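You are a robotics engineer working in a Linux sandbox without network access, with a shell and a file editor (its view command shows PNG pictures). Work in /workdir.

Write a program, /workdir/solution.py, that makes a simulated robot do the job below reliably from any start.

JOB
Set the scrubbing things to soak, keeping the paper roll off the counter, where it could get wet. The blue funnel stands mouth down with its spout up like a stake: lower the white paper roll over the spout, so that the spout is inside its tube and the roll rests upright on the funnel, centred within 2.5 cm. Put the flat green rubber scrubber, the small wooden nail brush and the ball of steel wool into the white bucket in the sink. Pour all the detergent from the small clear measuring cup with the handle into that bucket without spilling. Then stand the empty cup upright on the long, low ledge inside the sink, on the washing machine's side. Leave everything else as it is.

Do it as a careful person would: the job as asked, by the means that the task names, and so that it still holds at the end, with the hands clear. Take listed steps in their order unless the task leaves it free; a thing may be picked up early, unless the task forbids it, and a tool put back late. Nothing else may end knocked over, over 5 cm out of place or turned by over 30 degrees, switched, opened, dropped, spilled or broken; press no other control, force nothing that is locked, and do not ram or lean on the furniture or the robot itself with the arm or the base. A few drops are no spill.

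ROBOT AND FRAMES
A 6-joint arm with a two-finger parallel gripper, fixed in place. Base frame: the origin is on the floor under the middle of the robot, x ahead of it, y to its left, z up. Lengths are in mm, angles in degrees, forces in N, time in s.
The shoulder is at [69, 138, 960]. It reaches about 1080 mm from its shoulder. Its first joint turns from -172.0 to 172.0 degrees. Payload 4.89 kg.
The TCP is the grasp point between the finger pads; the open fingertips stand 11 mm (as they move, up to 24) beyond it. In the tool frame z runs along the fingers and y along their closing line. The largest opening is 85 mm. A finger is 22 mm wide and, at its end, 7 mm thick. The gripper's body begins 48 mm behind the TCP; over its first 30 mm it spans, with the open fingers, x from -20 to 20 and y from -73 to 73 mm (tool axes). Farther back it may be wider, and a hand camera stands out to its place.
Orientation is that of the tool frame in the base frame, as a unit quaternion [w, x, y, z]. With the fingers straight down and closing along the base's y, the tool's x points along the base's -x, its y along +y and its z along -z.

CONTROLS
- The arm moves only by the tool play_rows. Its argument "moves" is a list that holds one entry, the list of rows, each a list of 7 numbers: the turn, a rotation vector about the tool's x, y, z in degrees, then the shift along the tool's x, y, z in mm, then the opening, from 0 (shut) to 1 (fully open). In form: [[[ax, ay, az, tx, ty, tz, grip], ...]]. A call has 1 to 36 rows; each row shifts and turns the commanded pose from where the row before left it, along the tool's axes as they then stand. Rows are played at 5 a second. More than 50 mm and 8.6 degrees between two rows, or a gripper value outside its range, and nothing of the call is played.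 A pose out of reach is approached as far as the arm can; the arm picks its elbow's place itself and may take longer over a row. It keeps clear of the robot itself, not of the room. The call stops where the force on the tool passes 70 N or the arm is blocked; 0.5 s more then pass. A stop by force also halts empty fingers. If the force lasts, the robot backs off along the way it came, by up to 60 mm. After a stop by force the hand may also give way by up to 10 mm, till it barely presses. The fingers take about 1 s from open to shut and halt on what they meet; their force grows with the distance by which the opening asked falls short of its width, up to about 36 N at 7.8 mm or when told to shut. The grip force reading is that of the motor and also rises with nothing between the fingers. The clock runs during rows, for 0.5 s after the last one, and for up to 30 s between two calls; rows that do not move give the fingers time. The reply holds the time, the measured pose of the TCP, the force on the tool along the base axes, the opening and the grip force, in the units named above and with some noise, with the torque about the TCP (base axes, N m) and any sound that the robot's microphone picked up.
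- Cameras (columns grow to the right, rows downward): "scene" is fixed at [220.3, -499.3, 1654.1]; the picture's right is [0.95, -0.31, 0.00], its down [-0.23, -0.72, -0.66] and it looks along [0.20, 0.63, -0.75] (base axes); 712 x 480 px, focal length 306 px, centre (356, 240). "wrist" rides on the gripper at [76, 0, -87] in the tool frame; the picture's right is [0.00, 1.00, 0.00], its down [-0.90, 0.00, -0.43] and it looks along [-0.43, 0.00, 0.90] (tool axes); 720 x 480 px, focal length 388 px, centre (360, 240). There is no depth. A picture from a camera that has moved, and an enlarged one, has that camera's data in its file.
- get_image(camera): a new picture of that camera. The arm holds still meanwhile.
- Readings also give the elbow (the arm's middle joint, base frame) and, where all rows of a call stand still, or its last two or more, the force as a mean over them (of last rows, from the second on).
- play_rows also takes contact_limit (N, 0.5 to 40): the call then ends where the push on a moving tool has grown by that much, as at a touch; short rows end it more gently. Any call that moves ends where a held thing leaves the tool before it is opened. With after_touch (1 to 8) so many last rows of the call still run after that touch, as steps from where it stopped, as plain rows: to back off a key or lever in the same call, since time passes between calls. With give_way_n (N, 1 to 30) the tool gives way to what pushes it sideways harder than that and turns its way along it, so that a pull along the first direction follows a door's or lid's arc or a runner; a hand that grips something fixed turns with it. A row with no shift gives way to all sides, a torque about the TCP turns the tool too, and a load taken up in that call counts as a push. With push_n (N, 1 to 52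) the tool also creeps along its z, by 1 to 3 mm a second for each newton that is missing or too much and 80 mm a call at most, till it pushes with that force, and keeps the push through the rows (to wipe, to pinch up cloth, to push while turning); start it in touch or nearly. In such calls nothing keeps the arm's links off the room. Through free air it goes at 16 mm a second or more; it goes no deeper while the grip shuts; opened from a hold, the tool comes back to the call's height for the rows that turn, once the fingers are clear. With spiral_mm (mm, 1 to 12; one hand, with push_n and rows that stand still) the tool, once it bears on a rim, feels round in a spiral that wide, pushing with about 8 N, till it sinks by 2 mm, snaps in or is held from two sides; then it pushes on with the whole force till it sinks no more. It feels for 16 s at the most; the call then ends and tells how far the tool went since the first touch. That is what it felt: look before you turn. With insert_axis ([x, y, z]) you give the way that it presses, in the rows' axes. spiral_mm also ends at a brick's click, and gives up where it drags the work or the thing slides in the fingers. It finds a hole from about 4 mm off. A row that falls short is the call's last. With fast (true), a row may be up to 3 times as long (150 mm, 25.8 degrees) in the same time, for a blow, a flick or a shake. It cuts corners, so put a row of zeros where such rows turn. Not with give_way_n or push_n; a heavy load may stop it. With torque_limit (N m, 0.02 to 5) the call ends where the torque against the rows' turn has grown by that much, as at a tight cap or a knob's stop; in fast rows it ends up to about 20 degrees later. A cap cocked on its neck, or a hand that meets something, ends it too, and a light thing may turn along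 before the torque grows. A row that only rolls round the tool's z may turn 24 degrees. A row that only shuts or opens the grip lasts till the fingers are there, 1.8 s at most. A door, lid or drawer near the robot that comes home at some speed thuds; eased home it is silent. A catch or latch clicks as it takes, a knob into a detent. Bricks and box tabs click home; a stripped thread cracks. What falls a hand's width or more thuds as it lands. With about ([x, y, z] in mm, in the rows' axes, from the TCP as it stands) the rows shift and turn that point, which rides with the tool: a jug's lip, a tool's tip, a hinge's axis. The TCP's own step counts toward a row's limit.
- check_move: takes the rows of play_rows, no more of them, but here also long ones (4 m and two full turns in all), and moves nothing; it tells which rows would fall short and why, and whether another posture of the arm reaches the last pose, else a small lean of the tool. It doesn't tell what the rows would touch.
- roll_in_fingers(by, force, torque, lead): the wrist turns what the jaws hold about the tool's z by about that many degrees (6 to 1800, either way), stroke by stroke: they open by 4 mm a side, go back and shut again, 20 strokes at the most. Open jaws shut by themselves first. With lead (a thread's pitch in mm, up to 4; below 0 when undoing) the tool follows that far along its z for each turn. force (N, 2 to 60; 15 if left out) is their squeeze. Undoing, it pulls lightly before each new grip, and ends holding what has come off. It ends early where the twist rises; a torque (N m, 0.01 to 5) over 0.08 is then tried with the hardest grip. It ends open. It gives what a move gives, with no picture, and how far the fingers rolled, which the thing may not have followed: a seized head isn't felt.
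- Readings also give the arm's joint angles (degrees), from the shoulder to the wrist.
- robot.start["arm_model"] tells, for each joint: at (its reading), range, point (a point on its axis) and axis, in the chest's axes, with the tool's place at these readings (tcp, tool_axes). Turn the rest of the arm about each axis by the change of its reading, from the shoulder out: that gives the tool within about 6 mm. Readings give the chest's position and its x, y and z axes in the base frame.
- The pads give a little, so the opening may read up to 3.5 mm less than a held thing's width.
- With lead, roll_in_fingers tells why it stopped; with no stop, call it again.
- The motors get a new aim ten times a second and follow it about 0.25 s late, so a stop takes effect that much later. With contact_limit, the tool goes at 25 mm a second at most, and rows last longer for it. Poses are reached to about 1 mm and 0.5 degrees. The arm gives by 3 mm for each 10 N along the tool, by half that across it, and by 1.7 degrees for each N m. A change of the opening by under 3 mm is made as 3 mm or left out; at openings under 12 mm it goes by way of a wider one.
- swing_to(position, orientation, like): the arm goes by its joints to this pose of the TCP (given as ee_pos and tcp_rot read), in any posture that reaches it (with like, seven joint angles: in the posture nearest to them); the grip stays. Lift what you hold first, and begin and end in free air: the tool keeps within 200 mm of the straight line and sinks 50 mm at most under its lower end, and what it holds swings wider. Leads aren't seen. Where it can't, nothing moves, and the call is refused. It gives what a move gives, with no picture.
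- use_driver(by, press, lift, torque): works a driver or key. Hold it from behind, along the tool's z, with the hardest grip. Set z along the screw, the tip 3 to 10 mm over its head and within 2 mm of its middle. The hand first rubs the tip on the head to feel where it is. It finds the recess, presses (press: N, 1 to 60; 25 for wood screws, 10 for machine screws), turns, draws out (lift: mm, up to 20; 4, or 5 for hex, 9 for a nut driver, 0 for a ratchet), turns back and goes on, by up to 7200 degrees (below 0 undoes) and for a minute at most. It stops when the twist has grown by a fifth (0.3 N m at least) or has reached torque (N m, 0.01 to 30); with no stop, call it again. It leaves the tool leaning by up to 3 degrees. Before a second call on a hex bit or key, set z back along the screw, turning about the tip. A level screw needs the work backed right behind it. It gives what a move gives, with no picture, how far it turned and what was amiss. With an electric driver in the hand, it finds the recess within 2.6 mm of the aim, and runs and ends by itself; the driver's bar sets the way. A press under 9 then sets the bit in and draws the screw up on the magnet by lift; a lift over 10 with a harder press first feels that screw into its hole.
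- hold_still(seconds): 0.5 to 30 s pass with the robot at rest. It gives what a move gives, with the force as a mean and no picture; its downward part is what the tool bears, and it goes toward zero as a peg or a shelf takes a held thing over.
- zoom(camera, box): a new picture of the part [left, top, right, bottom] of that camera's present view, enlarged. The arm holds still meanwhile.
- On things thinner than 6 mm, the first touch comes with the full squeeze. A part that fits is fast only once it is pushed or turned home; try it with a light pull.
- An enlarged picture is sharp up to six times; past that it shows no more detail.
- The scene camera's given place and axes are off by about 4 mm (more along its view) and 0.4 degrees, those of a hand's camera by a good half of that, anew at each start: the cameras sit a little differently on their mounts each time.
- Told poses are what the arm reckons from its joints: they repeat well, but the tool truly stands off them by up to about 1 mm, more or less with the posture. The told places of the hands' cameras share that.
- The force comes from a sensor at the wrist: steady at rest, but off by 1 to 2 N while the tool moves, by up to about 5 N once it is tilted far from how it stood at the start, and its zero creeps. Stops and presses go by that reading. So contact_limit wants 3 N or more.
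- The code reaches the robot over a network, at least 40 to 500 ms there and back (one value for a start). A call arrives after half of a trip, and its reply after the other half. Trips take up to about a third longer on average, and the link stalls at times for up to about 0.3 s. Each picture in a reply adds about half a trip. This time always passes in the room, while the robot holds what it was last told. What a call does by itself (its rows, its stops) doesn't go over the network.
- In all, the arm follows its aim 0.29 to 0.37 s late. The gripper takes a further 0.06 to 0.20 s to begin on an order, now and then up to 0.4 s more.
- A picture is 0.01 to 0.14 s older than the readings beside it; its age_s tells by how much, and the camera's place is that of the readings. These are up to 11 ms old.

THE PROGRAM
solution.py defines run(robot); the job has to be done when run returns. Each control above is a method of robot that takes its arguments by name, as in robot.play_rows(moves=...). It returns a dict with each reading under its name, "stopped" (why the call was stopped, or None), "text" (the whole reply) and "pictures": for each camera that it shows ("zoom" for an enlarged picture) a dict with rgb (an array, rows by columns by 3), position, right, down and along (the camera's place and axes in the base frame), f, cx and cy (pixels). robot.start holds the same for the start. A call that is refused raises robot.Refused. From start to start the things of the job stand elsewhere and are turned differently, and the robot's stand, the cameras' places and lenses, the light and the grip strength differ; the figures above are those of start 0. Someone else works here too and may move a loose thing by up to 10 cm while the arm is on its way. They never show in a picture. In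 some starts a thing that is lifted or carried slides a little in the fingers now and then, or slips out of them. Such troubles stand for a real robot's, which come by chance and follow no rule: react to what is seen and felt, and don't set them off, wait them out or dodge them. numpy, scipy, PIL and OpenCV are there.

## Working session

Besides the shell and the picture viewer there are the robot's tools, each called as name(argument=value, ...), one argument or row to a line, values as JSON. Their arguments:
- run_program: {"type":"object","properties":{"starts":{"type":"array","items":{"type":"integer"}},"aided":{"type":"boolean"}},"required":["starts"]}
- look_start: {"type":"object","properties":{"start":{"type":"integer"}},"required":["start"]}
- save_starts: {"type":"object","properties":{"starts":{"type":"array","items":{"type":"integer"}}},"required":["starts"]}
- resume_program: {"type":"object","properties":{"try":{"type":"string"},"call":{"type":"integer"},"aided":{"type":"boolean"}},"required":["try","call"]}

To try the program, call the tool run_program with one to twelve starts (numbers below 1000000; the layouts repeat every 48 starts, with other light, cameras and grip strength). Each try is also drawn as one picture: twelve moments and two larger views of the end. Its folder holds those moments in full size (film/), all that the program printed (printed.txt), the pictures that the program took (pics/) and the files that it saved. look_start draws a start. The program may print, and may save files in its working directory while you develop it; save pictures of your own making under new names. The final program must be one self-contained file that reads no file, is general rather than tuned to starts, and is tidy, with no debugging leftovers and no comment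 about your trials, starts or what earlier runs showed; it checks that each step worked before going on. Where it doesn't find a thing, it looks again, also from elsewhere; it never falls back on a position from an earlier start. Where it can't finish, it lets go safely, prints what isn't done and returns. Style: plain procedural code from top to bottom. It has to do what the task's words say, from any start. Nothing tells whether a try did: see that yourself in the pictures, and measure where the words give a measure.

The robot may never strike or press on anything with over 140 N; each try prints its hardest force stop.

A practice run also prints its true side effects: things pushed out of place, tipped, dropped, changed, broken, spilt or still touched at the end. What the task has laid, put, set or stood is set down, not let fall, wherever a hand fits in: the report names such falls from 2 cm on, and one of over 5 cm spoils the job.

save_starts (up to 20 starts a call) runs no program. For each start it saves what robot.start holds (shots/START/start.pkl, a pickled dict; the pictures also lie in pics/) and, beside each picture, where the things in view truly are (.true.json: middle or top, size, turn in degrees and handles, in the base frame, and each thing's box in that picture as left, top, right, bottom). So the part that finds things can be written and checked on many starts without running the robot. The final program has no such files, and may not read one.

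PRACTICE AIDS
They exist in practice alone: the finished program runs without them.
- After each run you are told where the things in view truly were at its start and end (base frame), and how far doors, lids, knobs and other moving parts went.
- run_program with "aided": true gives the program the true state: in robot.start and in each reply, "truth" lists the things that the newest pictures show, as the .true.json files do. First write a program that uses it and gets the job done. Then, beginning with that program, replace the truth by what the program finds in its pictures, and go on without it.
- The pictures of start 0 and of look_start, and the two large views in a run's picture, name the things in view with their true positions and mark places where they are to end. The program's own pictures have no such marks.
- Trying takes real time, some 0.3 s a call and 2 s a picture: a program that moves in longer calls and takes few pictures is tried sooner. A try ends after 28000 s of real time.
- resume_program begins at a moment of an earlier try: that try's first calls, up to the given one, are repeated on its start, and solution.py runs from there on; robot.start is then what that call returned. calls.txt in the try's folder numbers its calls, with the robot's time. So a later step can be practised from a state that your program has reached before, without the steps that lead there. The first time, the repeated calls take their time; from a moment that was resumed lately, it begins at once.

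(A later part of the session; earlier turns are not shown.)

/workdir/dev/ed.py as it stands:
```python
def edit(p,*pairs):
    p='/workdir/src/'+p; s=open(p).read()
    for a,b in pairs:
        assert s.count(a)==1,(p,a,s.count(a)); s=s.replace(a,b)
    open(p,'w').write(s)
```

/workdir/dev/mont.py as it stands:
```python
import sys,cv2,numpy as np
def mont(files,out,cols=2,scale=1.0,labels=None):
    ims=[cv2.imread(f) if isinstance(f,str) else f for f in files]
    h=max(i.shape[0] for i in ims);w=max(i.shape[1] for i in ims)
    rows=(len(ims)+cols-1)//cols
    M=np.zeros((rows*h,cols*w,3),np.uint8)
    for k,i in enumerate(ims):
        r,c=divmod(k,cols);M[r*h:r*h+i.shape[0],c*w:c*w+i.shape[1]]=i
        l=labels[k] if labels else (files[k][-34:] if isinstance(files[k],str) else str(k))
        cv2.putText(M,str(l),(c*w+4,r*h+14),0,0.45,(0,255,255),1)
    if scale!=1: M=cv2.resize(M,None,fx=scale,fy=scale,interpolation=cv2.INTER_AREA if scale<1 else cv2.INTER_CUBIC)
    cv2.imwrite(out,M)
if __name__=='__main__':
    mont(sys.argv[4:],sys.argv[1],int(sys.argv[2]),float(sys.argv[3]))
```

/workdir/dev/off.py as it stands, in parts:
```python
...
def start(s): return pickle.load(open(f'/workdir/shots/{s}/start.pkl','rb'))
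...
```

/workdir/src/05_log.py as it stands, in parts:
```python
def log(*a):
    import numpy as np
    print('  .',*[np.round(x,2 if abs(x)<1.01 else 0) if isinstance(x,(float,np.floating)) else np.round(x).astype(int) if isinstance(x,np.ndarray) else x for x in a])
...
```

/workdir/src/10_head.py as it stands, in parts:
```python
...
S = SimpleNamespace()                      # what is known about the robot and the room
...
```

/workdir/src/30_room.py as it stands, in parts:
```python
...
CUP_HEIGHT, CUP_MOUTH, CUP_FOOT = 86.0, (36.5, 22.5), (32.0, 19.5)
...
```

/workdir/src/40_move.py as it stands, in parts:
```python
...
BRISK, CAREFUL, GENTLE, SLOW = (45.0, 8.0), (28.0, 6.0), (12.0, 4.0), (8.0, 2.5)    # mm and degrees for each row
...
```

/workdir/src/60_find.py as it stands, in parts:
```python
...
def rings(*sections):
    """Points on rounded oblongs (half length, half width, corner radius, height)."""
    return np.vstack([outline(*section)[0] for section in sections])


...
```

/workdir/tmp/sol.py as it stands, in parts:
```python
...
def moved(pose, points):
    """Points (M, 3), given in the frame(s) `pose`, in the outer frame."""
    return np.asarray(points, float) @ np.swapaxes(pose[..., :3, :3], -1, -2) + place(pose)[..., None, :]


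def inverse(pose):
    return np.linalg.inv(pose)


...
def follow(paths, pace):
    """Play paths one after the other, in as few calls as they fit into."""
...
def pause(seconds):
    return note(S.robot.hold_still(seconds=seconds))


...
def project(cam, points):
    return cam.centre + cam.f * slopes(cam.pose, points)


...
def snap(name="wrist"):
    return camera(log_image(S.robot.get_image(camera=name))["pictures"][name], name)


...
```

View /workdir/tmp/m.png

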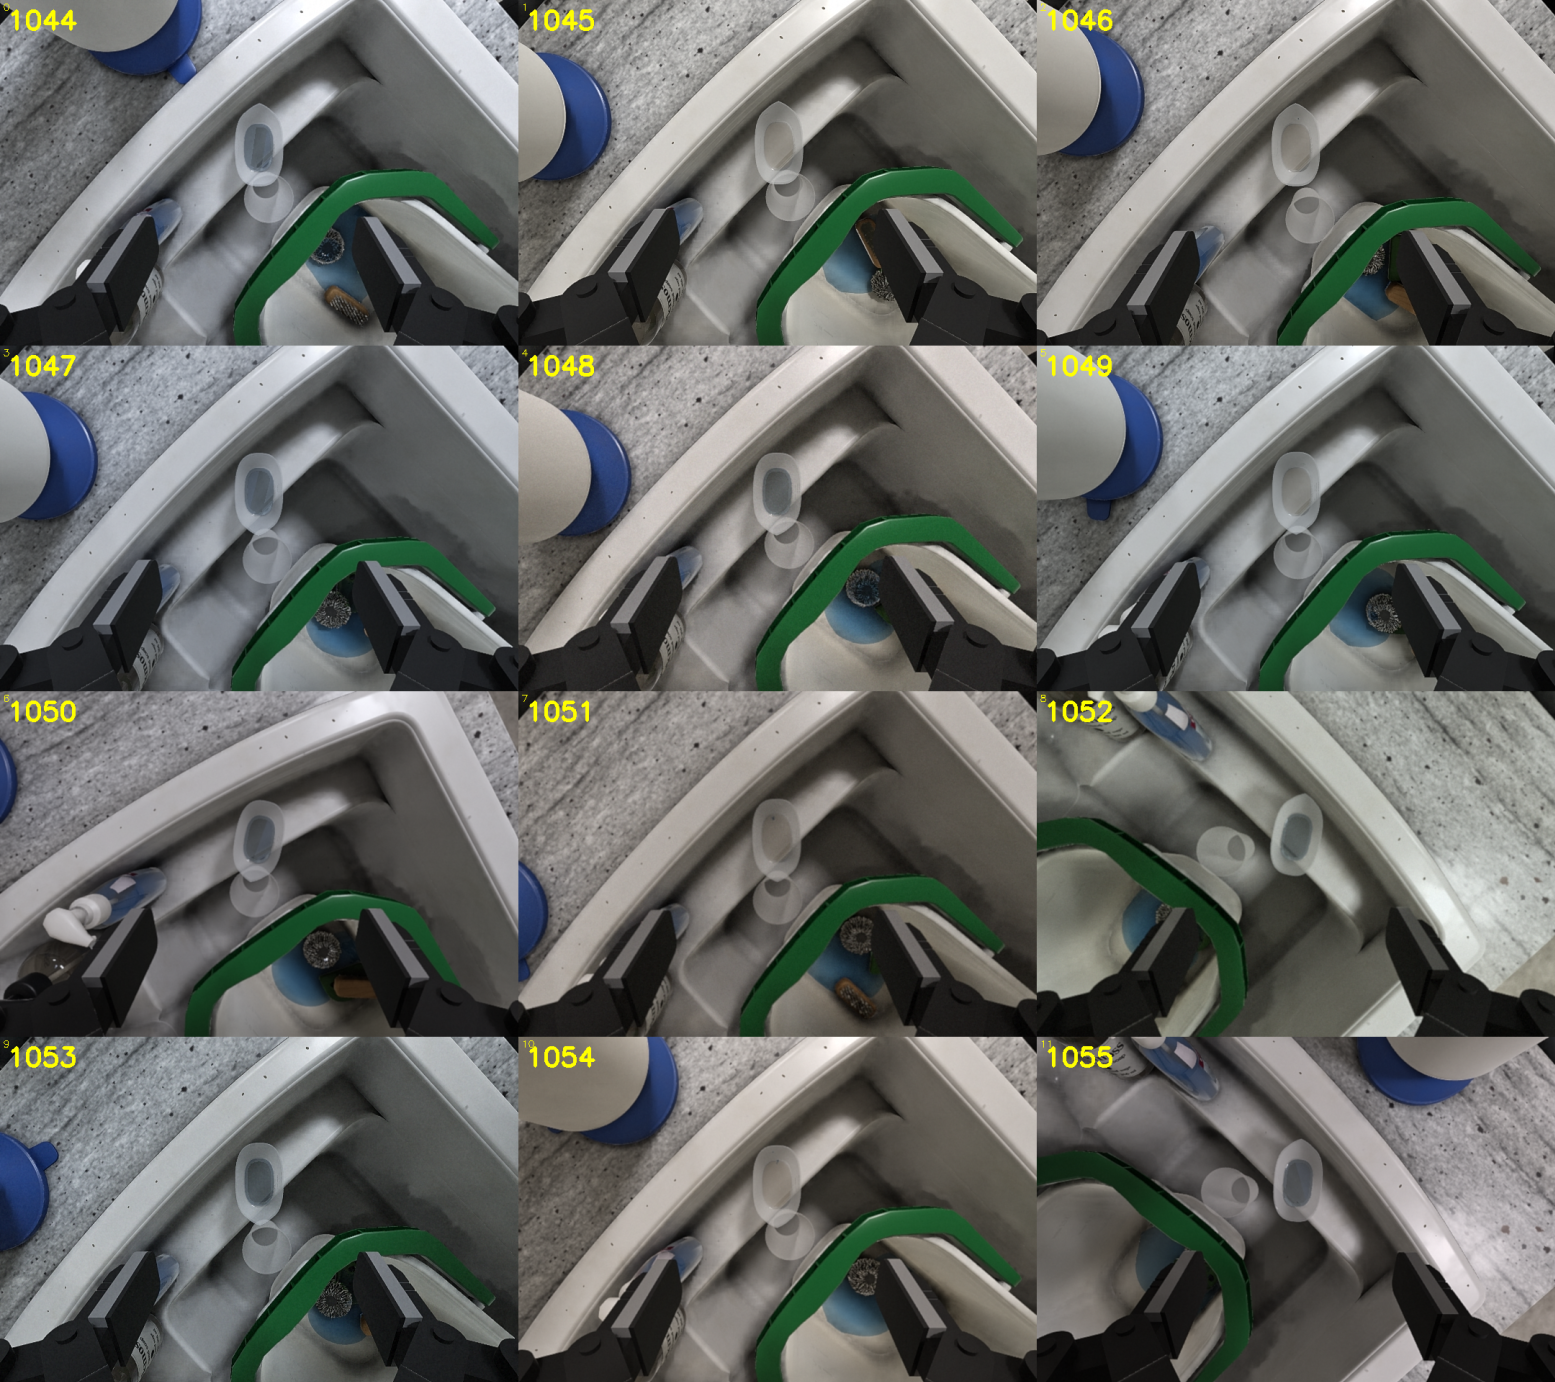

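```bash
cd /workdir; grep -n "def pour" -A75 solution.py | head -170
```

```text
1456:def pouring_ways(grip):
1457-    """Ways that tip the cup about the closing line over the bucket, and their costs."""
1458-    yaw, side, height, v = grid(np.arange(0, 360, 15), (1, -1), (910, 950, 990, 1030, 1070), (-25, 0, 25))
1459-    axis = grip[:3, 1]
1460-    forward = np.cross(axis, Z)
1461-    lips = side[:, None] * forward * cup_width(forward) / 2 + CUP_HEIGHT * Z
1462-    spots = moved(S.things["bucket"], np.c_[0 * v, v, height])
1463-    tipping = turn(axis, side[:, None] * np.linspace(0, POUR_ANGLE, 7))
1464-    ways = (shift(spots) @ turn(Z, yaw))[:, None] @ tipping @ (shift(-lips) @ grip)[:, None]
1465-    away = (grip[:3, 2] @ forward) * side > -0.05              # the stream must not run toward the hand
1466-    bias = (height - 910) / 60 + abs(v) / 50
1467-    return ways[away], rate(ways[away], cup_width(axis), load_for("cup", grip), ("cup",), bias[away], 5, 15)
1468-
1469-
1470-def ledge_ways(grip):
1471-    """Ways that lower the cup upright onto the ledge, and their costs."""
1472-    x, y, yaw = grid((0, -40, 40), (2, 8, 14), np.arange(0, 360, 15))
1473-    ways = ways_in(shift(x, y, LEDGE + 4) @ turn(Z, yaw) @ grip, Z, 130, 6)
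1474-    overhang = np.maximum(y + np.hypot(*(CUP_FOOT * np.c_[np.sin(np.radians(yaw)), np.cos(np.radians(yaw))]).T) - 33, 0)
1475-    opening = min(cup_width(grip[:3, 1]) + 13, OPEN)
1476-    return ways, rate(ways, opening, load_for("cup", grip), ("cup",), overhang / 3 + abs(x) / 60 + y / 14, 2, 15)
1477-
1478-
1479:def pouring_cost(grip):
1480-    return pouring_ways(grip)[1].min() + ledge_ways(grip)[1].min()
1481-
1482-
1483-def cup_askew():
1484-    """By how much the cup has to turn for its narrow end to point at the sink."""
1485-    return (170 - heading(S.things["cup"][:3, 0])) % 180 - 90
1486-
1487-
1488-def turning_ways(grip):
1489-    """Ways that turn the standing cup all or part of that, and their costs."""
1490-    share, x, y = grid((1, 0.75, 0.5), (0, -30), (0, -15, -30, 15))
1491-    done = np.linspace(0, 1, 6)
1492-    ways = (shift(np.c_[x, y, 0 * x][:, None] * done[:, None]) @ S.things["cup"]
1493-            @ turn(Z, np.outer(share, done) * cup_askew()) @ grip)
1494-    bias = (1 - share) * abs(cup_askew()) / 6 + np.hypot(x, y) / 30
1495-    return ways, rate(shift(6 * Z) @ ways, cup_width(grip[:3, 1]), load_for("cup", grip), ("cup",), bias, -1)
1496-
1497-
1498-def turn_cup():
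1499-    """Turn the cup where it stands, so that the hand can then take it by its flat sides."""
1500-    grip = grasp("cup", cup_grips(), lambda grip: turning_ways(grip)[1].min())
1501-    ways, cost = turning_ways(grip)
1502-    follow([through(ways[i]) for i in cheapest(cost, 1)], GENTLE)
1503-    S.things["cup"] = S.pose @ inverse(grip)
1504-    set_opening(S.width + 13)
1505-    back_off(70, GENTLE)
1506-    find("cup")
1507-
1508-
1509:def pour():
1510-    """Take the cup, tip it over the bucket and see that it is empty."""
1511-    find("cup")
1512-    for _ in range(2):
1513-        if abs(cup_askew()) > 20 and plan_grasp("cup", cup_grips(), pouring_cost)[1].min() > AWKWARD:
1514-            with suppress(NoWay):
1515-                turn_cup()
1516-    take("cup", cup_grips(), pouring_cost)
1517-    path = through(go_over("bucket", lambda: pouring_ways(S.grip), CAREFUL))
1518-    for seconds in (6, 15):
1519-        try:
1520-            follow([path], SLOW)
1521-            pause(seconds)
1522-        finally:
1523-            reached = norm((path - S.pose)[:, :3, 2]).argmin()
1524-            follow([path[max(reached, 1)::-1]], GENTLE)
1525-        score = spot(snap(), "cup", S.pose @ inverse(S.grip), 8)[1]
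1526-        if score < 0.4:
1527-            S.poured = True
1528-            return
1529-    raise Trouble("there is still detergent in the cup")
1530-
1531-
1532-def cup_stands():
1533-    """Whether a look from above shows the cup's mouth over its bottom where it was set down."""
1534-    pose = shift(*place(S.things["cup"])[:2], LEDGE) @ turn(Z, heading(S.things["cup"][:3, 0]))
1535-    points, tangents, outward = outline(36, 21.8, 20, CUP_HEIGHT)
1536-    edges = [np.vstack(pair) for pair in zip((points, tangents, -outward), outline(29, 17, 15, 3))]
1537-    cam = look_down_on(place(pose) + CUP_HEIGHT * Z)
1538-    shares = [fit_edges(cam, lambda x: placed(guess @ nudge(x), *edges), np.full(3, 8.0), (9, 5, 4), 0.03)[1]
1539-              for guess in pose @ shift([0, -12, 12], 0, 0)]
1540-    return max(shares) > 0.42
1541-
1542-
1543-def stand_cup():
1544-    """Set the empty cup down on the ledge and see that it stands."""
1545-    if not (S.held == "cup" and S.poured):
1546-        raise Hopeless("the emptied cup is not in the hand")
1547-    ways, cost = ledge_ways(S.grip)
1548-    way = ways[go_to_best(ways, cost, CAREFUL)]
1549-    if set_down(way) > LEDGE + 32:
1550-        raise Trouble("the cup met something above the ledge")
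1551-    let_go()
1552-    back_off(130, GENTLE)
1553-    if not cup_stands():
1554-        raise Hopeless("the cup cannot be seen upright on the ledge")
1555-
1556-
1557-def get_clear():
1558-    """After trouble: loosen the fingers if they hold nothing, and back away."""
1559-    if not S.held:
1560-        set_opening(max(S.opening, S.width + 12))
1561-    back_off(30 if S.held else 60, GENTLE)
1562-
1563-
1564-def attempt(step, *arguments):
1565-    """Do a step, starting it afresh after trouble. True if it worked."""
1566-    S.failed, S.chosen = [], []
1567-    for _ in range(6):
1568-        try:
1569-            if S.held and not S.poured:
1570-                put_back()
1571-            step(*arguments)
1572-            return True
1573-        except (Trouble, S.robot.Refused) as trouble:
1574-            print("trouble:", trouble)
1575-            S.failed += S.chosen[-1:]
1576-            if isinstance(trouble, Hopeless):
1577-                break
1578-        with suppress(Trouble, S.robot.Refused):
1579-            get_clear()
1580-    return False
1581-
1582-
1583-def withdraw():
1584-    """Set down what is still held, where it was taken from or else straight below, and move clear."""
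```

```bash
cd /workdir/dev && python3 - <<'E'
import glob,cv2,numpy as np
from mont import mont
ims=[]
for s in range(1044,1056):
    fs=sorted(glob.glob(f'/workdir/runs/064_start{s}/pics/*_wrist.png'))
    a=cv2.resize(cv2.imread(fs[-1]),(720,480))[110:290,270:450]
    b=cv2.resize(cv2.imread(fs[-2]),(720,480))[150:480,195:525]
    im=np.hstack([cv2.resize(a,(330,330),interpolation=cv2.INTER_CUBIC),b]); cv2.putText(im,str(s),(10,30),0,.9,(0,255,255),2); ims.append(im)
mont(ims,'/workdir/tmp/m.png',3,.8)
E
grep -n "hold_still" /workdir/runs/064_start10{44,45}/calls.txt | tail; tail -22 /workdir/runs/064_start1044/calls.txt | cut -c1-200
```

```text
/workdir/runs/064_start1044/calls.txt:82:82 219.1 s hold_still
/workdir/runs/064_start1044/calls.txt:106:106 279.7 s hold_still
/workdir/runs/064_start1044/calls.txt:133:133 349.4 s hold_still
/workdir/runs/064_start1044/calls.txt:141:141 374.2 s hold_still
/workdir/runs/064_start1045/calls.txt:33:33 68.7 s hold_still
/workdir/runs/064_start1045/calls.txt:56:56 122.3 s hold_still
/workdir/runs/064_start1045/calls.txt:80:80 171.0 s hold_still
/workdir/runs/064_start1045/calls.txt:104:104 221.2 s hold_still
/workdir/runs/064_start1045/calls.txt:146:146 304.8 s hold_still
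/workdir/runs/064_start1045/calls.txt:154:154 327.6 s hold_still
128 327.6 s play_rows
129 328.0 s get_image
130 329.4 s get_image
131 336.4 s play_rows
132 342.6 s play_rows
133 349.4 s hold_still
134 354.3 s play_rows
135 359.1 s play_rows
136 359.4 s get_image
137 360.0 s check_move
138 363.8 s play_rows
139 366.0 s play_rows
140 372.8 s play_rows
141 374.2 s hold_still
142 375.8 s play_rows
143 379.6 s play_rows
144 381.4 s play_rows
145 381.8 s check_move
146 383.8 s play_rows
147 384.1 s get_image
148 384.7 s check_move
149 387.7 s play_rows
```

View /workdir/tmp/m.png

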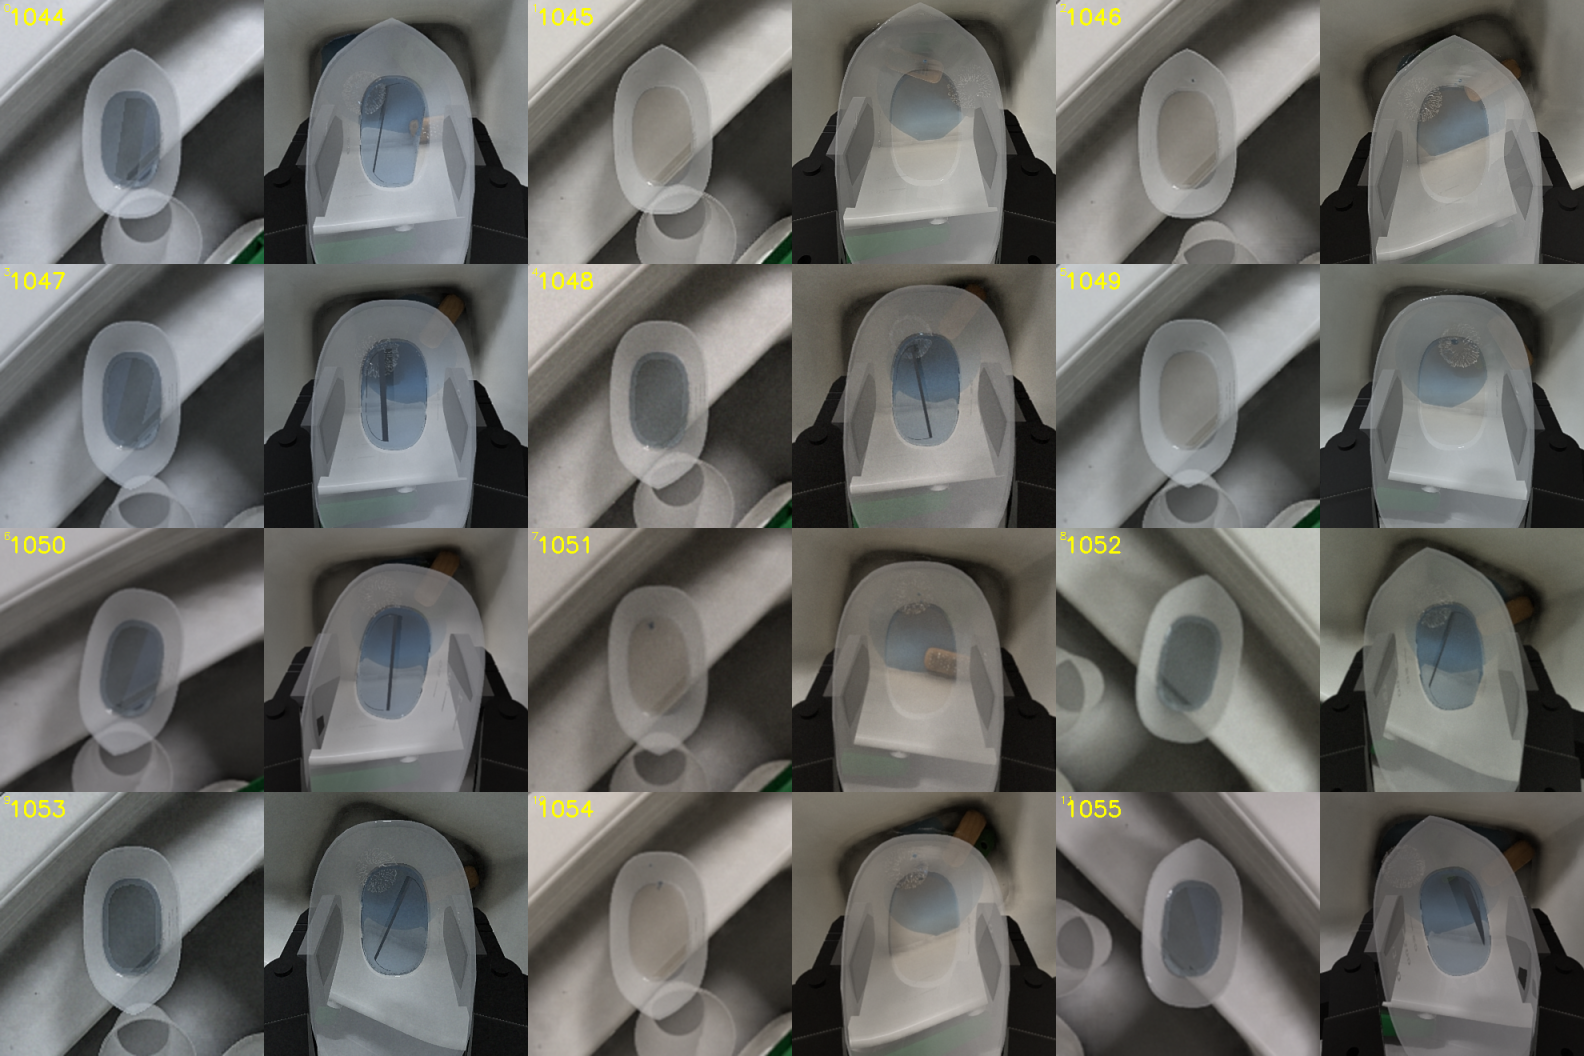

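```bash
cd /workdir
cat > dev/t_drain.py <<'E'
import numpy as np, cv2
from scipy.spatial.transform import Rotation as R
def run(robot):
    print(robot.start.get('truth'))
    q=robot.start['tcp_rot']; r=R.from_quat([*q[1:],q[0]])
    s=min((1,-1),key=lambda s:(r*R.from_euler('y',s*120,degrees=True)).as_matrix()[2,2])
    print('z now',r.as_matrix()[:,2],'s',s,robot.start['ee_pos'])
    def rot(a):
        n=int(np.ceil(abs(a)/4)); return robot.play_rows(moves=[[[0,s*a/n,0,0,0,0,0.0]]*n])
    def pic(tag):
        p=robot.get_image(camera='wrist')
        cv2.imwrite(f'drain_{tag}.png',p['pictures']['wrist']['rgb'][...,::-1])
        t=[x for x in (p.get('truth') or []) if 'cup' in str(x) or 'bucket' in str(x)]
        print(tag,t)
    pic('a_tipped6'); rot(120); print(robot.hold_still(seconds=2)['force']); pic('b_up6')
    rot(-120); robot.hold_still(seconds=8); pic('c_tipped14'); rot(120); print(robot.hold_still(seconds=2)['force']); pic('d_up14')
    rot(-120); robot.hold_still(seconds=30); pic('e_tipped44'); rot(120); print(robot.hold_still(seconds=2)['force']); pic('f_up44')
    rot(-140); robot.hold_still(seconds=30); pic('g_steep'); rot(140); print(robot.hold_still(seconds=2)['force']); pic('h_upsteep')
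E
cp dev/t_drain.py solution.py; grep -n "def grip_value\|def squeeze\|S.opening = " src/*.py
```

```text
src/40_move.py:115:    S.opening = float(np.clip(opening, 0, OPEN))
```

```bash
cd /workdir && grep -n "set_opening(" src/*.py; sed -n '/^def grasp/,/^def put_back/p' src/70_handle.py
```

```text
src/40_move.py:114:def set_opening(opening):
src/40_move.py:203:        set_opening(OPEN)
src/70_handle.py:144:    set_opening(0)
src/70_handle.py:176:    set_opening(openings[i])
src/70_handle.py:188:    if not choice.widths[0] < set_opening(0) < choice.widths[1]:
src/70_handle.py:214:        set_opening(ROLL_WALL)
src/70_handle.py:215:    set_opening(2 * SLABS[name][0][1] + 9 if name == "wool" else S.width + (10 if name == "roll" else 13))
src/80_steps.py:64:    set_opening(ROLL_WALL)
src/80_steps.py:67:    set_opening(ROLL_WALL + 10)
src/80_steps.py:201:    set_opening(S.width + 13)
src/80_steps.py:260:        set_opening(max(S.opening, S.width + 12))
def grasp(name, choice, later=None):
    """Shut the fingers on a thing. Returns the grip."""
    grip = reach_for(name, choice, later)
    if name != "roll" and has_moved(name, "wrist", 14):
        raise Trouble("the %s has been moved" % name)
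    if not choice.widths[0] < set_opening(0) < choice.widths[1]:
        raise Trouble("the %s is not between the fingers" % name)
    return grip


def take(name, choice, later=None):
    """Grip a thing and lift it."""
    grip = grasp(name, choice, later)
    if name in SCRUBBING:                                    # the shutting fingers have centred it
        grip = shift(0, -moved(grip, [[0, 0, tip_reach(SQUEEZED[name]) - 10]])[0, 1], 0) @ grip
    S.held, S.grip, S.load = name, grip, load_for(name, grip)
    S.taken_at, S.taken_from = S.pose, S.pose @ inverse(grip)
    del S.things[name]
    if name == "cup":
        S.detergent_size = detergent_size()
    back_off(100 if name == "roll" else 60, GENTLE)
    if has_slid() and place(S.grip - grip)[2] > SUNK:
        put_back()
        raise Trouble("the %s slid in the fingers" % name)


def let_go():
    """Open the fingers just clear of the held thing, and note where it is."""
    name, S.held, S.load = S.held, None, None
    S.things[name] = S.pose @ inverse(S.grip)
    if name == "roll":                                       # the fingers steady it while it springs back
        set_opening(ROLL_WALL)
    set_opening(2 * SLABS[name][0][1] + 9 if name == "wool" else S.width + (10 if name == "roll" else 13))


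def set_down(way):
    """Go down a way, and on as far as the arm has room, until the held thing touches.
    Returns the height of its lowest point."""
    length = norm(place(way[-1] - way[0]))
    direction = place(way[-1] - way[0]) / length
    beyond = shift(np.arange(0, 31, 2)[:, None] * direction) @ way[-1]
    centres, radii, _ = robot_balls(beyond, S.width, None)
    gaps = room_distance(centres.reshape(-1, 3)).reshape(len(beyond), -1) - radii
    roomy = np.cumprod(gaps[1:, radii > 40].min(1) > 3)
    if length > 50:
        glide(shift(-50 * direction) @ way[-1])
    if not feel(beyond[roomy.sum()], step=2.0) and roomy.all():
        raise Trouble("the %s found nothing to rest on" % S.held)
    log(S.held, "touch", S.pose[2, 3] - way[-1, 2, 3], "limit", 2 * roomy.sum())
    return moved(S.pose, S.load[:, :3])[:, 2].min()


def put_back():
```

resume_program(
  try="064_start1044",
  call=133,
  aided=true,
)

```text
start 1044: the program ran to its end; ended at 486 s after 22 calls; force stops 0; side effects: measuring cup is still touched; picture: runs/065_start1044/film.png
truly, at the start (base frame, mm): kitchen roll middle [643.0, 31.0, 1029.0], turned 127.0 degrees; funnel middle [737.0, 170.0, 976.0], turned 127.0 degrees; silicone scrubber middle [488.0, 834.0, 935.0], turned -45.0 degrees; bucket middle [460.0, 501.0, 751.0], turned -39.0 degrees; nail brush middle [109.0, 584.0, 931.0], turned -17.0 degrees; steel scourer middle [167.0, 665.0, 931.0], turned 152.0 degrees; measuring cup middle [357.0, 875.0, 957.0], turned -101.0 degrees; sink ledge top [642.0, 277.0, 828.0], turned -45.0 degrees
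truly, at the end (base frame, mm): kitchen roll middle [746.0, 159.0, 1085.0], turned 127.0 degrees; silicone scrubber middle [402.0, 493.0, 633.0], turned -161.0 degrees; bucket middle [460.0, 501.0, 751.0], turned -39.0 degrees; nail brush middle [452.0, 604.0, 643.0], turned -36.0 degrees; steel scourer middle [500.0, 477.0, 643.0], turned -101.0 degrees; measuring cup middle [454.0, 498.0, 1105.0], turned 45.0 degrees; sink ledge top [642.0, 277.0, 828.0], turned -45.0 degrees; swivel spout middle [585.0, 638.0, 1019.0], turned to 35.5 degrees (shut -35.0, open 60.0); bucket handle middle [566.0, 415.0, 886.0], turned to -0.0 degrees (shut 0.0, open 164.0); cold tap handle middle [637.0, 673.0, 969.0], turned to 0.0 degrees (shut 0.0, open 80.0); hot tap handle middle [557.0, 752.0, 969.0], turned to 0.0 degrees (shut 0.0, open 80.0); hand soap pump middle [754.0, 379.0, 976.0], slid to -0.0 (shut 0.0, open 9.0); castile soap pump middle [782.0, 453.0, 980.0], slid to -0.0 (shut 0.0, open 9.0); hand soap bottle middle [757.0, 378.0, 894.0], turned -41.0 degrees; castile soap bottle middle [786.0, 455.0, 897.0], turned -45.0 degrees; night light middle [201.0, 809.0, 1216.0], turned 45.0 degrees
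truly, parts that move: hand soap pump slides from 0 (shut) to 9 (open) mm: -0 at the start, -0 to -0 on the way, -0 at the end; castile soap pump slides from 0 (shut) to 9 (open) mm: -0 at the start, -0 to -0 on the way, -0 at the end; swivel spout turns from -35 (shut) to 60 (open) degrees: 35.5 at the start, 35.5 to 35.5 on the way, 35.5 at the end; cold tap handle turns from 0 (shut) to 80 (open) degrees: 0 at the start, 0 to 0 on the way, 0 at the end; bucket handle turns from 0 (shut) to 164 (open) degrees: -0 at the start, -0 to -0 on the way, -0 at the end; hot tap handle turns from 0 (shut) to 80 (open) degrees: 0 at the start, 0 to 0 on the way, 0 at the end; soil level dial turns from 0 (shut) to 114 (open) degrees: 76 at the start, 76 to 76 on the way, 76 at the end; wash temperature dial turns from 0 (shut) to 114 (open) degrees: 76 at the start, 76 to 76 on the way, 76 at the end
8.0], 'yaw': -39.0, 'tilt': 0, 'foot_top_z': [622.0, 880.0]}, {'name': 'measuring cup', 'centre': [458.0, 501.0, 1103.0], 'size': [73.0, 45.0, 86.0], 'yaw': 45.0, 'tilt': 0, 'foot_top_z': [1060.0, 1146.0]}, {'name': 'bucket handle', 'centre': [566.0, 415.0, 886.0], 'handles': [[596.0, 391.0, 891.0]], 'moves': 'turns', 'axis': [-0.63, -0.78, 0.0], 'pivot': [462.0, 500.0, 867.0], 'now': -0.0, 'shut_open': [0.0, 164.0]}]
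e_tipped44 [{'name': 'bucket', 'centre': [460.0, 501.0, 751.0], 'size': [379.0, 256.0, 258.0], 'yaw': -39.0, 'tilt': 0, 'foot_top_z': [622.0, 880.0]}, {'name': 'measuring cup', 'centre': [471.0, 514.0, 1125.0], 'size': [73.0, 45.0, 86.0], 'yaw': -134.0, 'tilt': 120, 'foot_top_z': [1072.0, 1178.0]}, {'name': 'bucket handle', 'centre': [566.0, 415.0, 886.0], 'handles': [[596.0, 391.0, 891.0]], 'moves': 'turns', 'axis': [-0.63, -0.78, 0.0], 'pivot': [462.0, 500.0, 867.0], 'now': -0.0, 'shut_open': [0.0, 164.0]}]
[0.7, 1.1, -0.9]
f_up44 [{'name': 'bucket', 'centre': [460.0, 501.0, 751.0], 'size': [379.0, 256.0, 258.0], 'yaw': -39.0, 'tilt': 0, 'foot_top_z': [622.0, 880.0]}, {'name': 'measuring cup', 'centre': [458.0, 502.0, 1103.0], 'size': [73.0, 45.0, 86.0], 'yaw': 45.0, 'tilt': 0, 'foot_top_z': [1059.0, 1146.0]}, {'name': 'bucket handle', 'centre': [566.0, 415.0, 886.0], 'handles': [[596.0, 391.0, 891.0]], 'moves': 'turns', 'axis': [-0.63, -0.78, 0.0], 'pivot': [462.0, 500.0, 867.0], 'now': -0.0, 'shut_open': [0.0, 164.0]}]
g_steep [{'name': 'bucket', 'centre': [460.0, 501.0, 751.0], 'size': [379.0, 256.0, 258.0], 'yaw': -39.0, 'tilt': 0, 'foot_top_z': [622.0, 880.0]}, {'name': 'measuring cup', 'centre': [469.0, 514.0, 1131.0], 'size': [73.0, 45.0, 86.0], 'yaw': -135.0, 'tilt': 127, 'foot_top_z': [1076.0, 1186.0]}, {'name': 'bucket handle', 'centre': [566.0, 415.0, 886.0], 'handles': [[596.0, 391.0, 891.0]], 'moves': 'turns', 'axis': [-0.63, -0.78, 0.0], 'pivot': [462.0, 500.0, 867.0], 'now': -0.0, 'shut_open': [0.0, 164.0]}]
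[1.1, 1.3, -0.5]
h_upsteep [{'name': 'bucket', 'centre': [460.0, 501.0, 751.0], 'size': [379.0, 256.0, 258.0], 'yaw': -39.0, 'tilt': 0, 'foot_top_z': [622.0, 880.0]}, {'name': 'measuring cup', 'centre': [454.0, 498.0, 1105.0], 'size': [73.0, 45.0, 86.0], 'yaw': 45.0, 'tilt': 9, 'foot_top_z': [1056.0, 1154.0]}, {'name': 'bucket handle', 'centre': [566.0, 415.0, 886.0], 'handles': [[596.0, 391.0, 891.0]], 'moves': 'turns', 'axis': [-0.63, -0.78, 0.0], 'pivot': [462.0, 500.0, 867.0], 'now': -0.0, 'shut_open': [0.0, 164.0]}]
```

```bash
cd /workdir && cp keep/solution_064.py solution.py; cd dev && python3 - <<'E'
import glob,cv2,numpy as np,os
from mont import mont
fs=sorted(glob.glob('/workdir/runs/065_start1044/**/drain_*.png',recursive=True)); ims=[]
for f in fs:
    im=cv2.resize(cv2.imread(f),(720,480))[80:480,160:560].copy(); cv2.putText(im,os.path.basename(f)[6:-4],(10,30),0,.9,(0,255,255),2); ims.append(im)
mont(ims,'/workdir/tmp/m.png',4,1)
E
```

```text
(no output)
```

View /workdir/tmp/m.png

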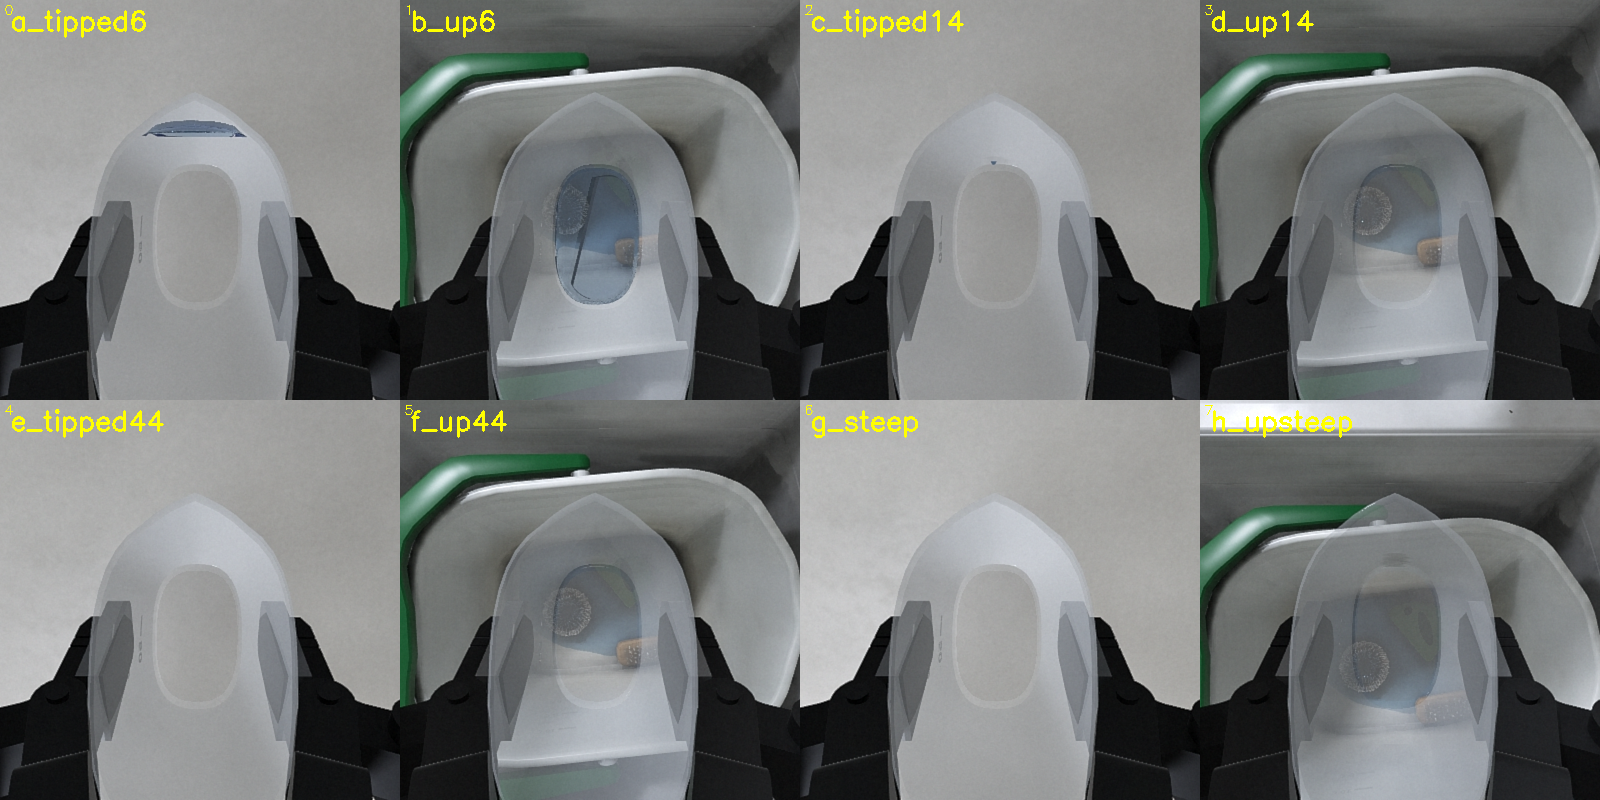

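```bash
cd /workdir
sed -n '/^def detergent_size/,/^def has_slid/p' src/70_handle.py; sed -n 1,75p src/60_find.py; sed -n '/^def cup_width/,/^def pouring_ways/p' src/80_steps.py
```

```text
def detergent_size():
    """How large the detergent in the held cup shows on the level on which it is expected."""
    x, y, z = moved(S.pose @ inverse(S.grip), [DETERGENT * Z])[0]
    flat, _, seen = top_view(snap(), z, (x - 55, y - 55), (x + 55, y + 55), 0.5)
    blue = (likeness("cup", flat) * seen > 0.5).astype(np.uint8)
    patches = cv2.findContours(blue, cv2.RETR_EXTERNAL, cv2.CHAIN_APPROX_SIMPLE)[0]
    return np.sqrt(max([cv2.contourArea(cv2.convexHull(points)) for points in patches] + [1.0]))


def cup_has_slid():
    """See by its detergent how low the cup hangs in the fingers. True if that is lower than was known."""
    sunk = ((S.grip @ S.mount)[2, 3] - DETERGENT) * (S.detergent_size / detergent_size() - 1)
    log("cup sunk", sunk, S.detergent_size)
    if not 6 < sunk < 62:
        return False
    S.grip = shift(sunk * Z) @ S.grip
    S.load = load_for("cup", S.grip)
    return True


def has_slid():
# ---------------------------------------------------------------- finding the things

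def rings(*sections):
    """Points on rounded oblongs (half length, half width, corner radius, height)."""
    return np.vstack([outline(*section)[0] for section in sections])


def discs(*sections):
    """Points on circles (radius, height)."""
    return rings(*[(radius, radius, radius, z) for radius, z in sections])


SCRUBBER_RIM = [(-46, -29), (-41, -33), (46, -33), (48, -28), (45, 0), (40, 14), (33, 24), (22, 30.5), (8, 33),
                (-6, 32), (-20, 26), (-32, 14), (-42, -1), (-47, -14), (-48, -21)]
HANDLE_KNOTS = [point + discs((radius, -4), (radius, 4))
                for point, radius in zip(HANDLE_LINE, (7, 13, 15, 16, 15, 13, 7))]

# What marks each thing in a picture, as convex pieces in its own frame; the turn after which the
# mark repeats; and the score from which it counts as found.
MARKS = {"roll": ([discs((TUBE_RADIUS, ROLL_HEIGHT))], 1, 0.76),
         "funnel": ([discs((57.5, 0), (57, 5), (9, 68)), discs((8.5, 66), (6, FUNNEL_HEIGHT))], 1, 0.6),
         "scrubber": ([np.array([(x, y, z) for x, y in SCRUBBER_RIM for z in (3, 11)], float)], 360, 0.6),
         "brush": ([rings((47.5, 18, 12, 17), (47.5, 18, 12, 29), (43, 14, 10, 34))], 180, 0.62),
         "tipped brush": ([rings((48, 18, 8, 5), (48, 18, 8, 31))], 180, 0.62),
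         "wool": ([discs((25, 2), (35, 12), (35, 23), (25, 33))], 1, 0.48),
         "cup": ([rings((32.4, 19, 18, DETERGENT))], 180, 0.65),
         "bucket": ([np.vstack(pair) for pair in zip(HANDLE_KNOTS, HANDLE_KNOTS[1:])], 360, 0.45)}
TRACED, TRACED_HELD = 0.56, 0.46           # the share of the roll's outline from which it counts as found


def ramp(values, low, high):
    return np.clip((values - low) / (high - low), 0, 1)


def likeness(name, flat):
    """How much each place of a top view, with a place to each mm, looks like the thing's mark."""
    red, green, blue = np.log(flat + 8).transpose(2, 0, 1)
    light = np.log(flat.mean(2) + 15)

    def blurred(image, mm):
        return cv2.GaussianBlur(image, (0, 0), mm)

    if name == "roll":                                       # the dark tube
        return ramp(cv2.dilate(blurred(light, 3), np.ones((60, 60))) - light, 0.35, 1.1)
    if name == "wool":                                       # a rougher grain than what is around
        grain = np.log(blurred(abs(blurred(light, 0.6) - blurred(light, 2)), 2) + 0.003)
        return ramp(grain - blurred(grain, 40), 0.1, 0.7)
    if name == "scrubber":                                   # yellowish green
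        return ramp(green - blue, 0.2, 0.5) * ramp(green - red, 0.1, 0.3) * ramp(red - blue, -0.15, 0.05)
    if name == "bucket":                                     # the bluish green handle
        return ramp(green - red, 0.2, 0.5) * ramp(green - blue, 0.05, 0.2) * ramp(blue - red, 0, 0.15)
    if name == "tipped brush":                               # wood, and the rough bristles next to it
        wood = likeness("brush", flat)
        return np.maximum(wood, likeness("wool", flat) * ramp(blurred(wood, 14), 0.02, 0.08))
    if name == "brush":                                      # wood
        return ramp(red - blue, 0.25, 0.6) * ramp(red - green, 0.08, 0.2)
    return ramp(blue - red, 0.28, 0.52) * ramp(blue - green, 0.1, 0.3)  # the funnel; the detergent in the cup


def silhouette(cam, pieces, pose, z, step, half):
    """The pieces at `pose` as the camera shows them on the level z, in a square about the pose."""
    mask, eye = np.zeros((2 * half + 1,) * 2, np.uint8), place(cam.pose)
    for piece in pieces:
        points = moved(pose, piece)
        flat = eye[:2] + (points[:, :2] - eye[:2]) * (eye[2] - z) / np.maximum(eye[2] - points[:, 2:], 20)
        cells = ((flat - place(pose)[:2]) / step + half)[:, ::-1]
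        cv2.fillConvexPoly(mask, cv2.convexHull((16 * cells).round().astype(np.int32)), 1, shift=4)
    return mask


def could_rest(points):
    """Whether there is a surface at these points, with nothing fixed right above it."""
    return (room_distance(points - 3 * Z, SLABS) < 3) & (room_distance(points + 22 * Z, SLABS) > 13)
```

```bash
cd /workdir/dev && python3 - <<'E'
import glob,cv2,numpy as np,os
for f in sorted(glob.glob('/workdir/runs/065_start1044/**/drain_*.png',recursive=True))[::2]:
    im=cv2.imread(f)[...,::-1].astype(np.float32); print(im.shape)
    c=im[::4,::4].reshape(-1,3)+1; g=c[(c.min(1)>40)&(c.max(1)<250)&(c.max(1)<1.45*c.min(1))]; im/=np.median(g/g.mean(1,keepdims=True),0)
    r,g,b=np.log(cv2.GaussianBlur(im,(0,0),1.2)+8).transpose(2,0,1)
    box=(slice(175,400),slice(260,450))
    print(os.path.basename(f),[(int(((b-r)[box]>t).sum())) for t in (.08,.12,.16,.2,.28,.36)], (b-g)[box][(b-r)[box]>.2].mean() if ((b-r)[box]>.2).any() else 0)
E
cd /workdir && cat dev/mk.sh && cat src/05_log.py && cat dev/ed.py
```

```text
(480, 720, 3)
drain_a_tipped6.png [2573, 1314, 1131, 934, 409, 2] 0.15318348
(480, 720, 3)
drain_c_tipped14.png [1154, 18, 10, 4, 0, 0] 0.11606407
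(480, 720, 3)
drain_e_tipped44.png [966, 0, 0, 0, 0, 0] 0
(480, 720, 3)
drain_g_steep.png [1327, 0, 0, 0, 0, 0] 0
#!/bin/bash
# build solution.py from the parts, with an optional test ending
cd /workdir; cat src/[0-9]*.py $1 > solution.py; python3 -m py_compile solution.py && wc -l solution.py
def log(*a):
    import numpy as np
    print('  .',*[np.round(x,2 if abs(x)<1.01 else 0) if isinstance(x,(float,np.floating)) else np.round(x).astype(int) if isinstance(x,np.ndarray) else x for x in a])
def log_reply(r):
    for t in r['text'].split('\n'):
        if 'leant' in t or (t.startswith('stopped') and 'as was asked' not in t) or 'sound' in t or 'heard' in t: print('  !',r['time_s'],t[:110])
def log_image(r):
    S.last=r
    t=r.get('truth'); t=t['things'] if isinstance(t,dict) else t
    S.seen=getattr(S,'seen',{})
    for k in t or []:
        n={'kitchen roll':'roll','funnel':'funnel','silicone scrubber':'scrubber','bucket':'bucket','nail brush':'brush','steel scourer':'wool','measuring cup':'cup'}.get(k['name'])
        if n:
            c=moved(inverse(S.sink),[k['centre']])[0]; o=S.seen.get(n,k['centre']); S.seen[n]=k['centre']; o=moved(inverse(S.sink),[o])[0]
            if norm(c-o)>12 and abs(c[2]-o[2])<30 and n!=S.held: log('MOVED',n,o,c)
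            if n==S.held and n!='roll':
                e=S.pose@inverse(S.grip); d=moved(inverse(e),[c])[0]-[0,0,SLABS[n][-1][4]/2]
                if norm(d)>8 or abs(k['tilt']-tilt(e))>6: log('SLID',n,d,k['tilt'],tilt(e))
    return r
def log_truth(name,*poses):
    import pickle
    t=S.last.get('truth'); t=t['things'] if isinstance(t,dict) else t
    for k in t or []:
        if k['name']=='kitchen roll':
            c=moved(inverse(S.sink),[k['centre']])[0]
            log('   true tilt',k['tilt'],'errs',*[S.pose[:3,:3].T@(moved(p,[115*Z])[0]-c)*0+inverse(poses[0])[:3,:3]@(moved(p,[115*Z])[0]-c) for p in poses],'lean',round(180-tilt(S.pose)))
            S.n=getattr(S,'n',0)+1; pickle.dump((S.last['pictures']['wrist'],k,S.sink,S.lens,S.pose,S.held,poses),open('roll%d.pkl'%S.n,'wb'))
def edit(p,*pairs):
    p='/workdir/src/'+p; s=open(p).read()
    for a,b in pairs:
        assert s.count(a)==1,(p,a,s.count(a)); s=s.replace(a,b)
    open(p,'w').write(s)
```

```bash
cd /workdir/dev && python3 - <<'E'
from ed import edit
edit('80_steps.py',
('''def pour():
''','''def detergent_shows():
    """Whether more than a speck of blue shows in the held cup."""
    cam = snap()
    inside = moved(S.pose @ inverse(S.grip), rings((*CUP_FOOT, 18, 0), (*CUP_MOUTH, 21, CUP_HEIGHT)))
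    mask = np.zeros(cam.light.shape, np.uint8)
    cv2.fillConvexPoly(mask, cv2.convexHull(project(cam, inside).astype(np.int32)), 1)
    red, green, blue = np.log(cv2.GaussianBlur(cam.rgb, (0, 0), 1.2)[mask > 0] + 8).T
    log("blue in cup %.4f" % ((blue - red > 0.17) & (blue - green > 0.08)).mean())
    return ((blue - red > 0.17) & (blue - green > 0.08)).mean() > 0.001


def drain():
    """Keep the cup tipped while the last of the thick detergent runs out."""
    for seconds in (25, 20, 20):
        pause(seconds)
        if not detergent_shows():
            return


def pour():
'''),
('''    for seconds in (6, 15):
        try:
            follow([path], SLOW)
            pause(seconds)
''','''    for _ in range(2):
        try:
            follow([path], SLOW)
            drain()
'''))
E
cat > /workdir/dev/x_drain.py <<'E'


def drain():
    for seconds in (3, 3, 3, 4, 5, 7):
        pause(seconds)
        detergent_shows()
    print("size", S.detergent_size)


E
cd /workdir && cat dev/x_slid.py | head -30; sed -n '/^def run/,$p' src/80_steps.py
```

```text
def run(robot):
    start = robot.start
    S.robot, S.lens = robot, {"scene": np.eye(4), "wrist": np.eye(4)}
    S.sink = shift(242, -607, 0) @ turn(Z, -45); S.arm = inverse(S.sink) @ shift(60, 0, 960)
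    S.opening, S.placed, S.poured, S.failed, S.chosen = 0.0, set(), False, [], []
    S.held = None; note(start); print('width', S.width)
    S.mount = inverse(S.pose) @ snap().pose
    S.things = {"bucket": inverse(S.sink) @ shift(482, -441, 0) @ turn(Z, -129), "berth": inverse(S.sink) @ shift(209, -783, SEAT)}
    S.taken_at, S.taken_from = shift(-60 * Z) @ S.pose, inverse(S.sink) @ shift(752, -235, 914) @ turn(Z, 68)
    S.held, S.grip = "cup", inverse(S.taken_from) @ S.taken_at
    grip, S.load, S.detergent_size = S.grip, load_for("cup", S.grip), 94.0
    if S.width < 20:
        S.things['cup'], S.held, S.load = S.taken_from, None, None; get_clear()
    elif has_slid() and place(S.grip - grip)[2] > SUNK:
        put_back()
        print("put back")
    open_wide(); cam = look_into_bucket(); calibrate(cam); move_sink(sink_offset(cam), [cam]); notice(cam, "bucket")
    print(attempt(pour), attempt(stand_cup))
def run(robot):
    """Do the job, and print whatever part of it could not be done."""
    with suppress(Trouble, robot.Refused):
        if get_bearings(robot):
            attempt(survey)
    if "bucket" not in S.things:
        print("not done: any of the job, for the sink with the bucket cannot be seen")
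        return
    if not attempt(stand_roll):
        print("not done: standing the roll upright on the funnel")
    left_over = [name for name in SCRUBBING if not attempt(soak, name)]
    for name in left_over:                                   # one of the others may have been in the way
        if not attempt(soak, name):
            print("not done: putting the %s into the bucket" % name)
    if not attempt(pour):
        print("not done: pouring the detergent into the bucket")
    if not attempt(stand_cup):
        print("not done: standing the empty cup on the ledge")
    withdraw()
```

```bash
cd /workdir && cat >> dev/x_drain.py <<'E'
def log(*a):
    if str(a[0]).startswith('blue'): print(a[0][12:], end=' ')
def log_reply(r): pass
E
dev/mk.sh dev/x_drain.py
```

```text
1688 solution.py
```

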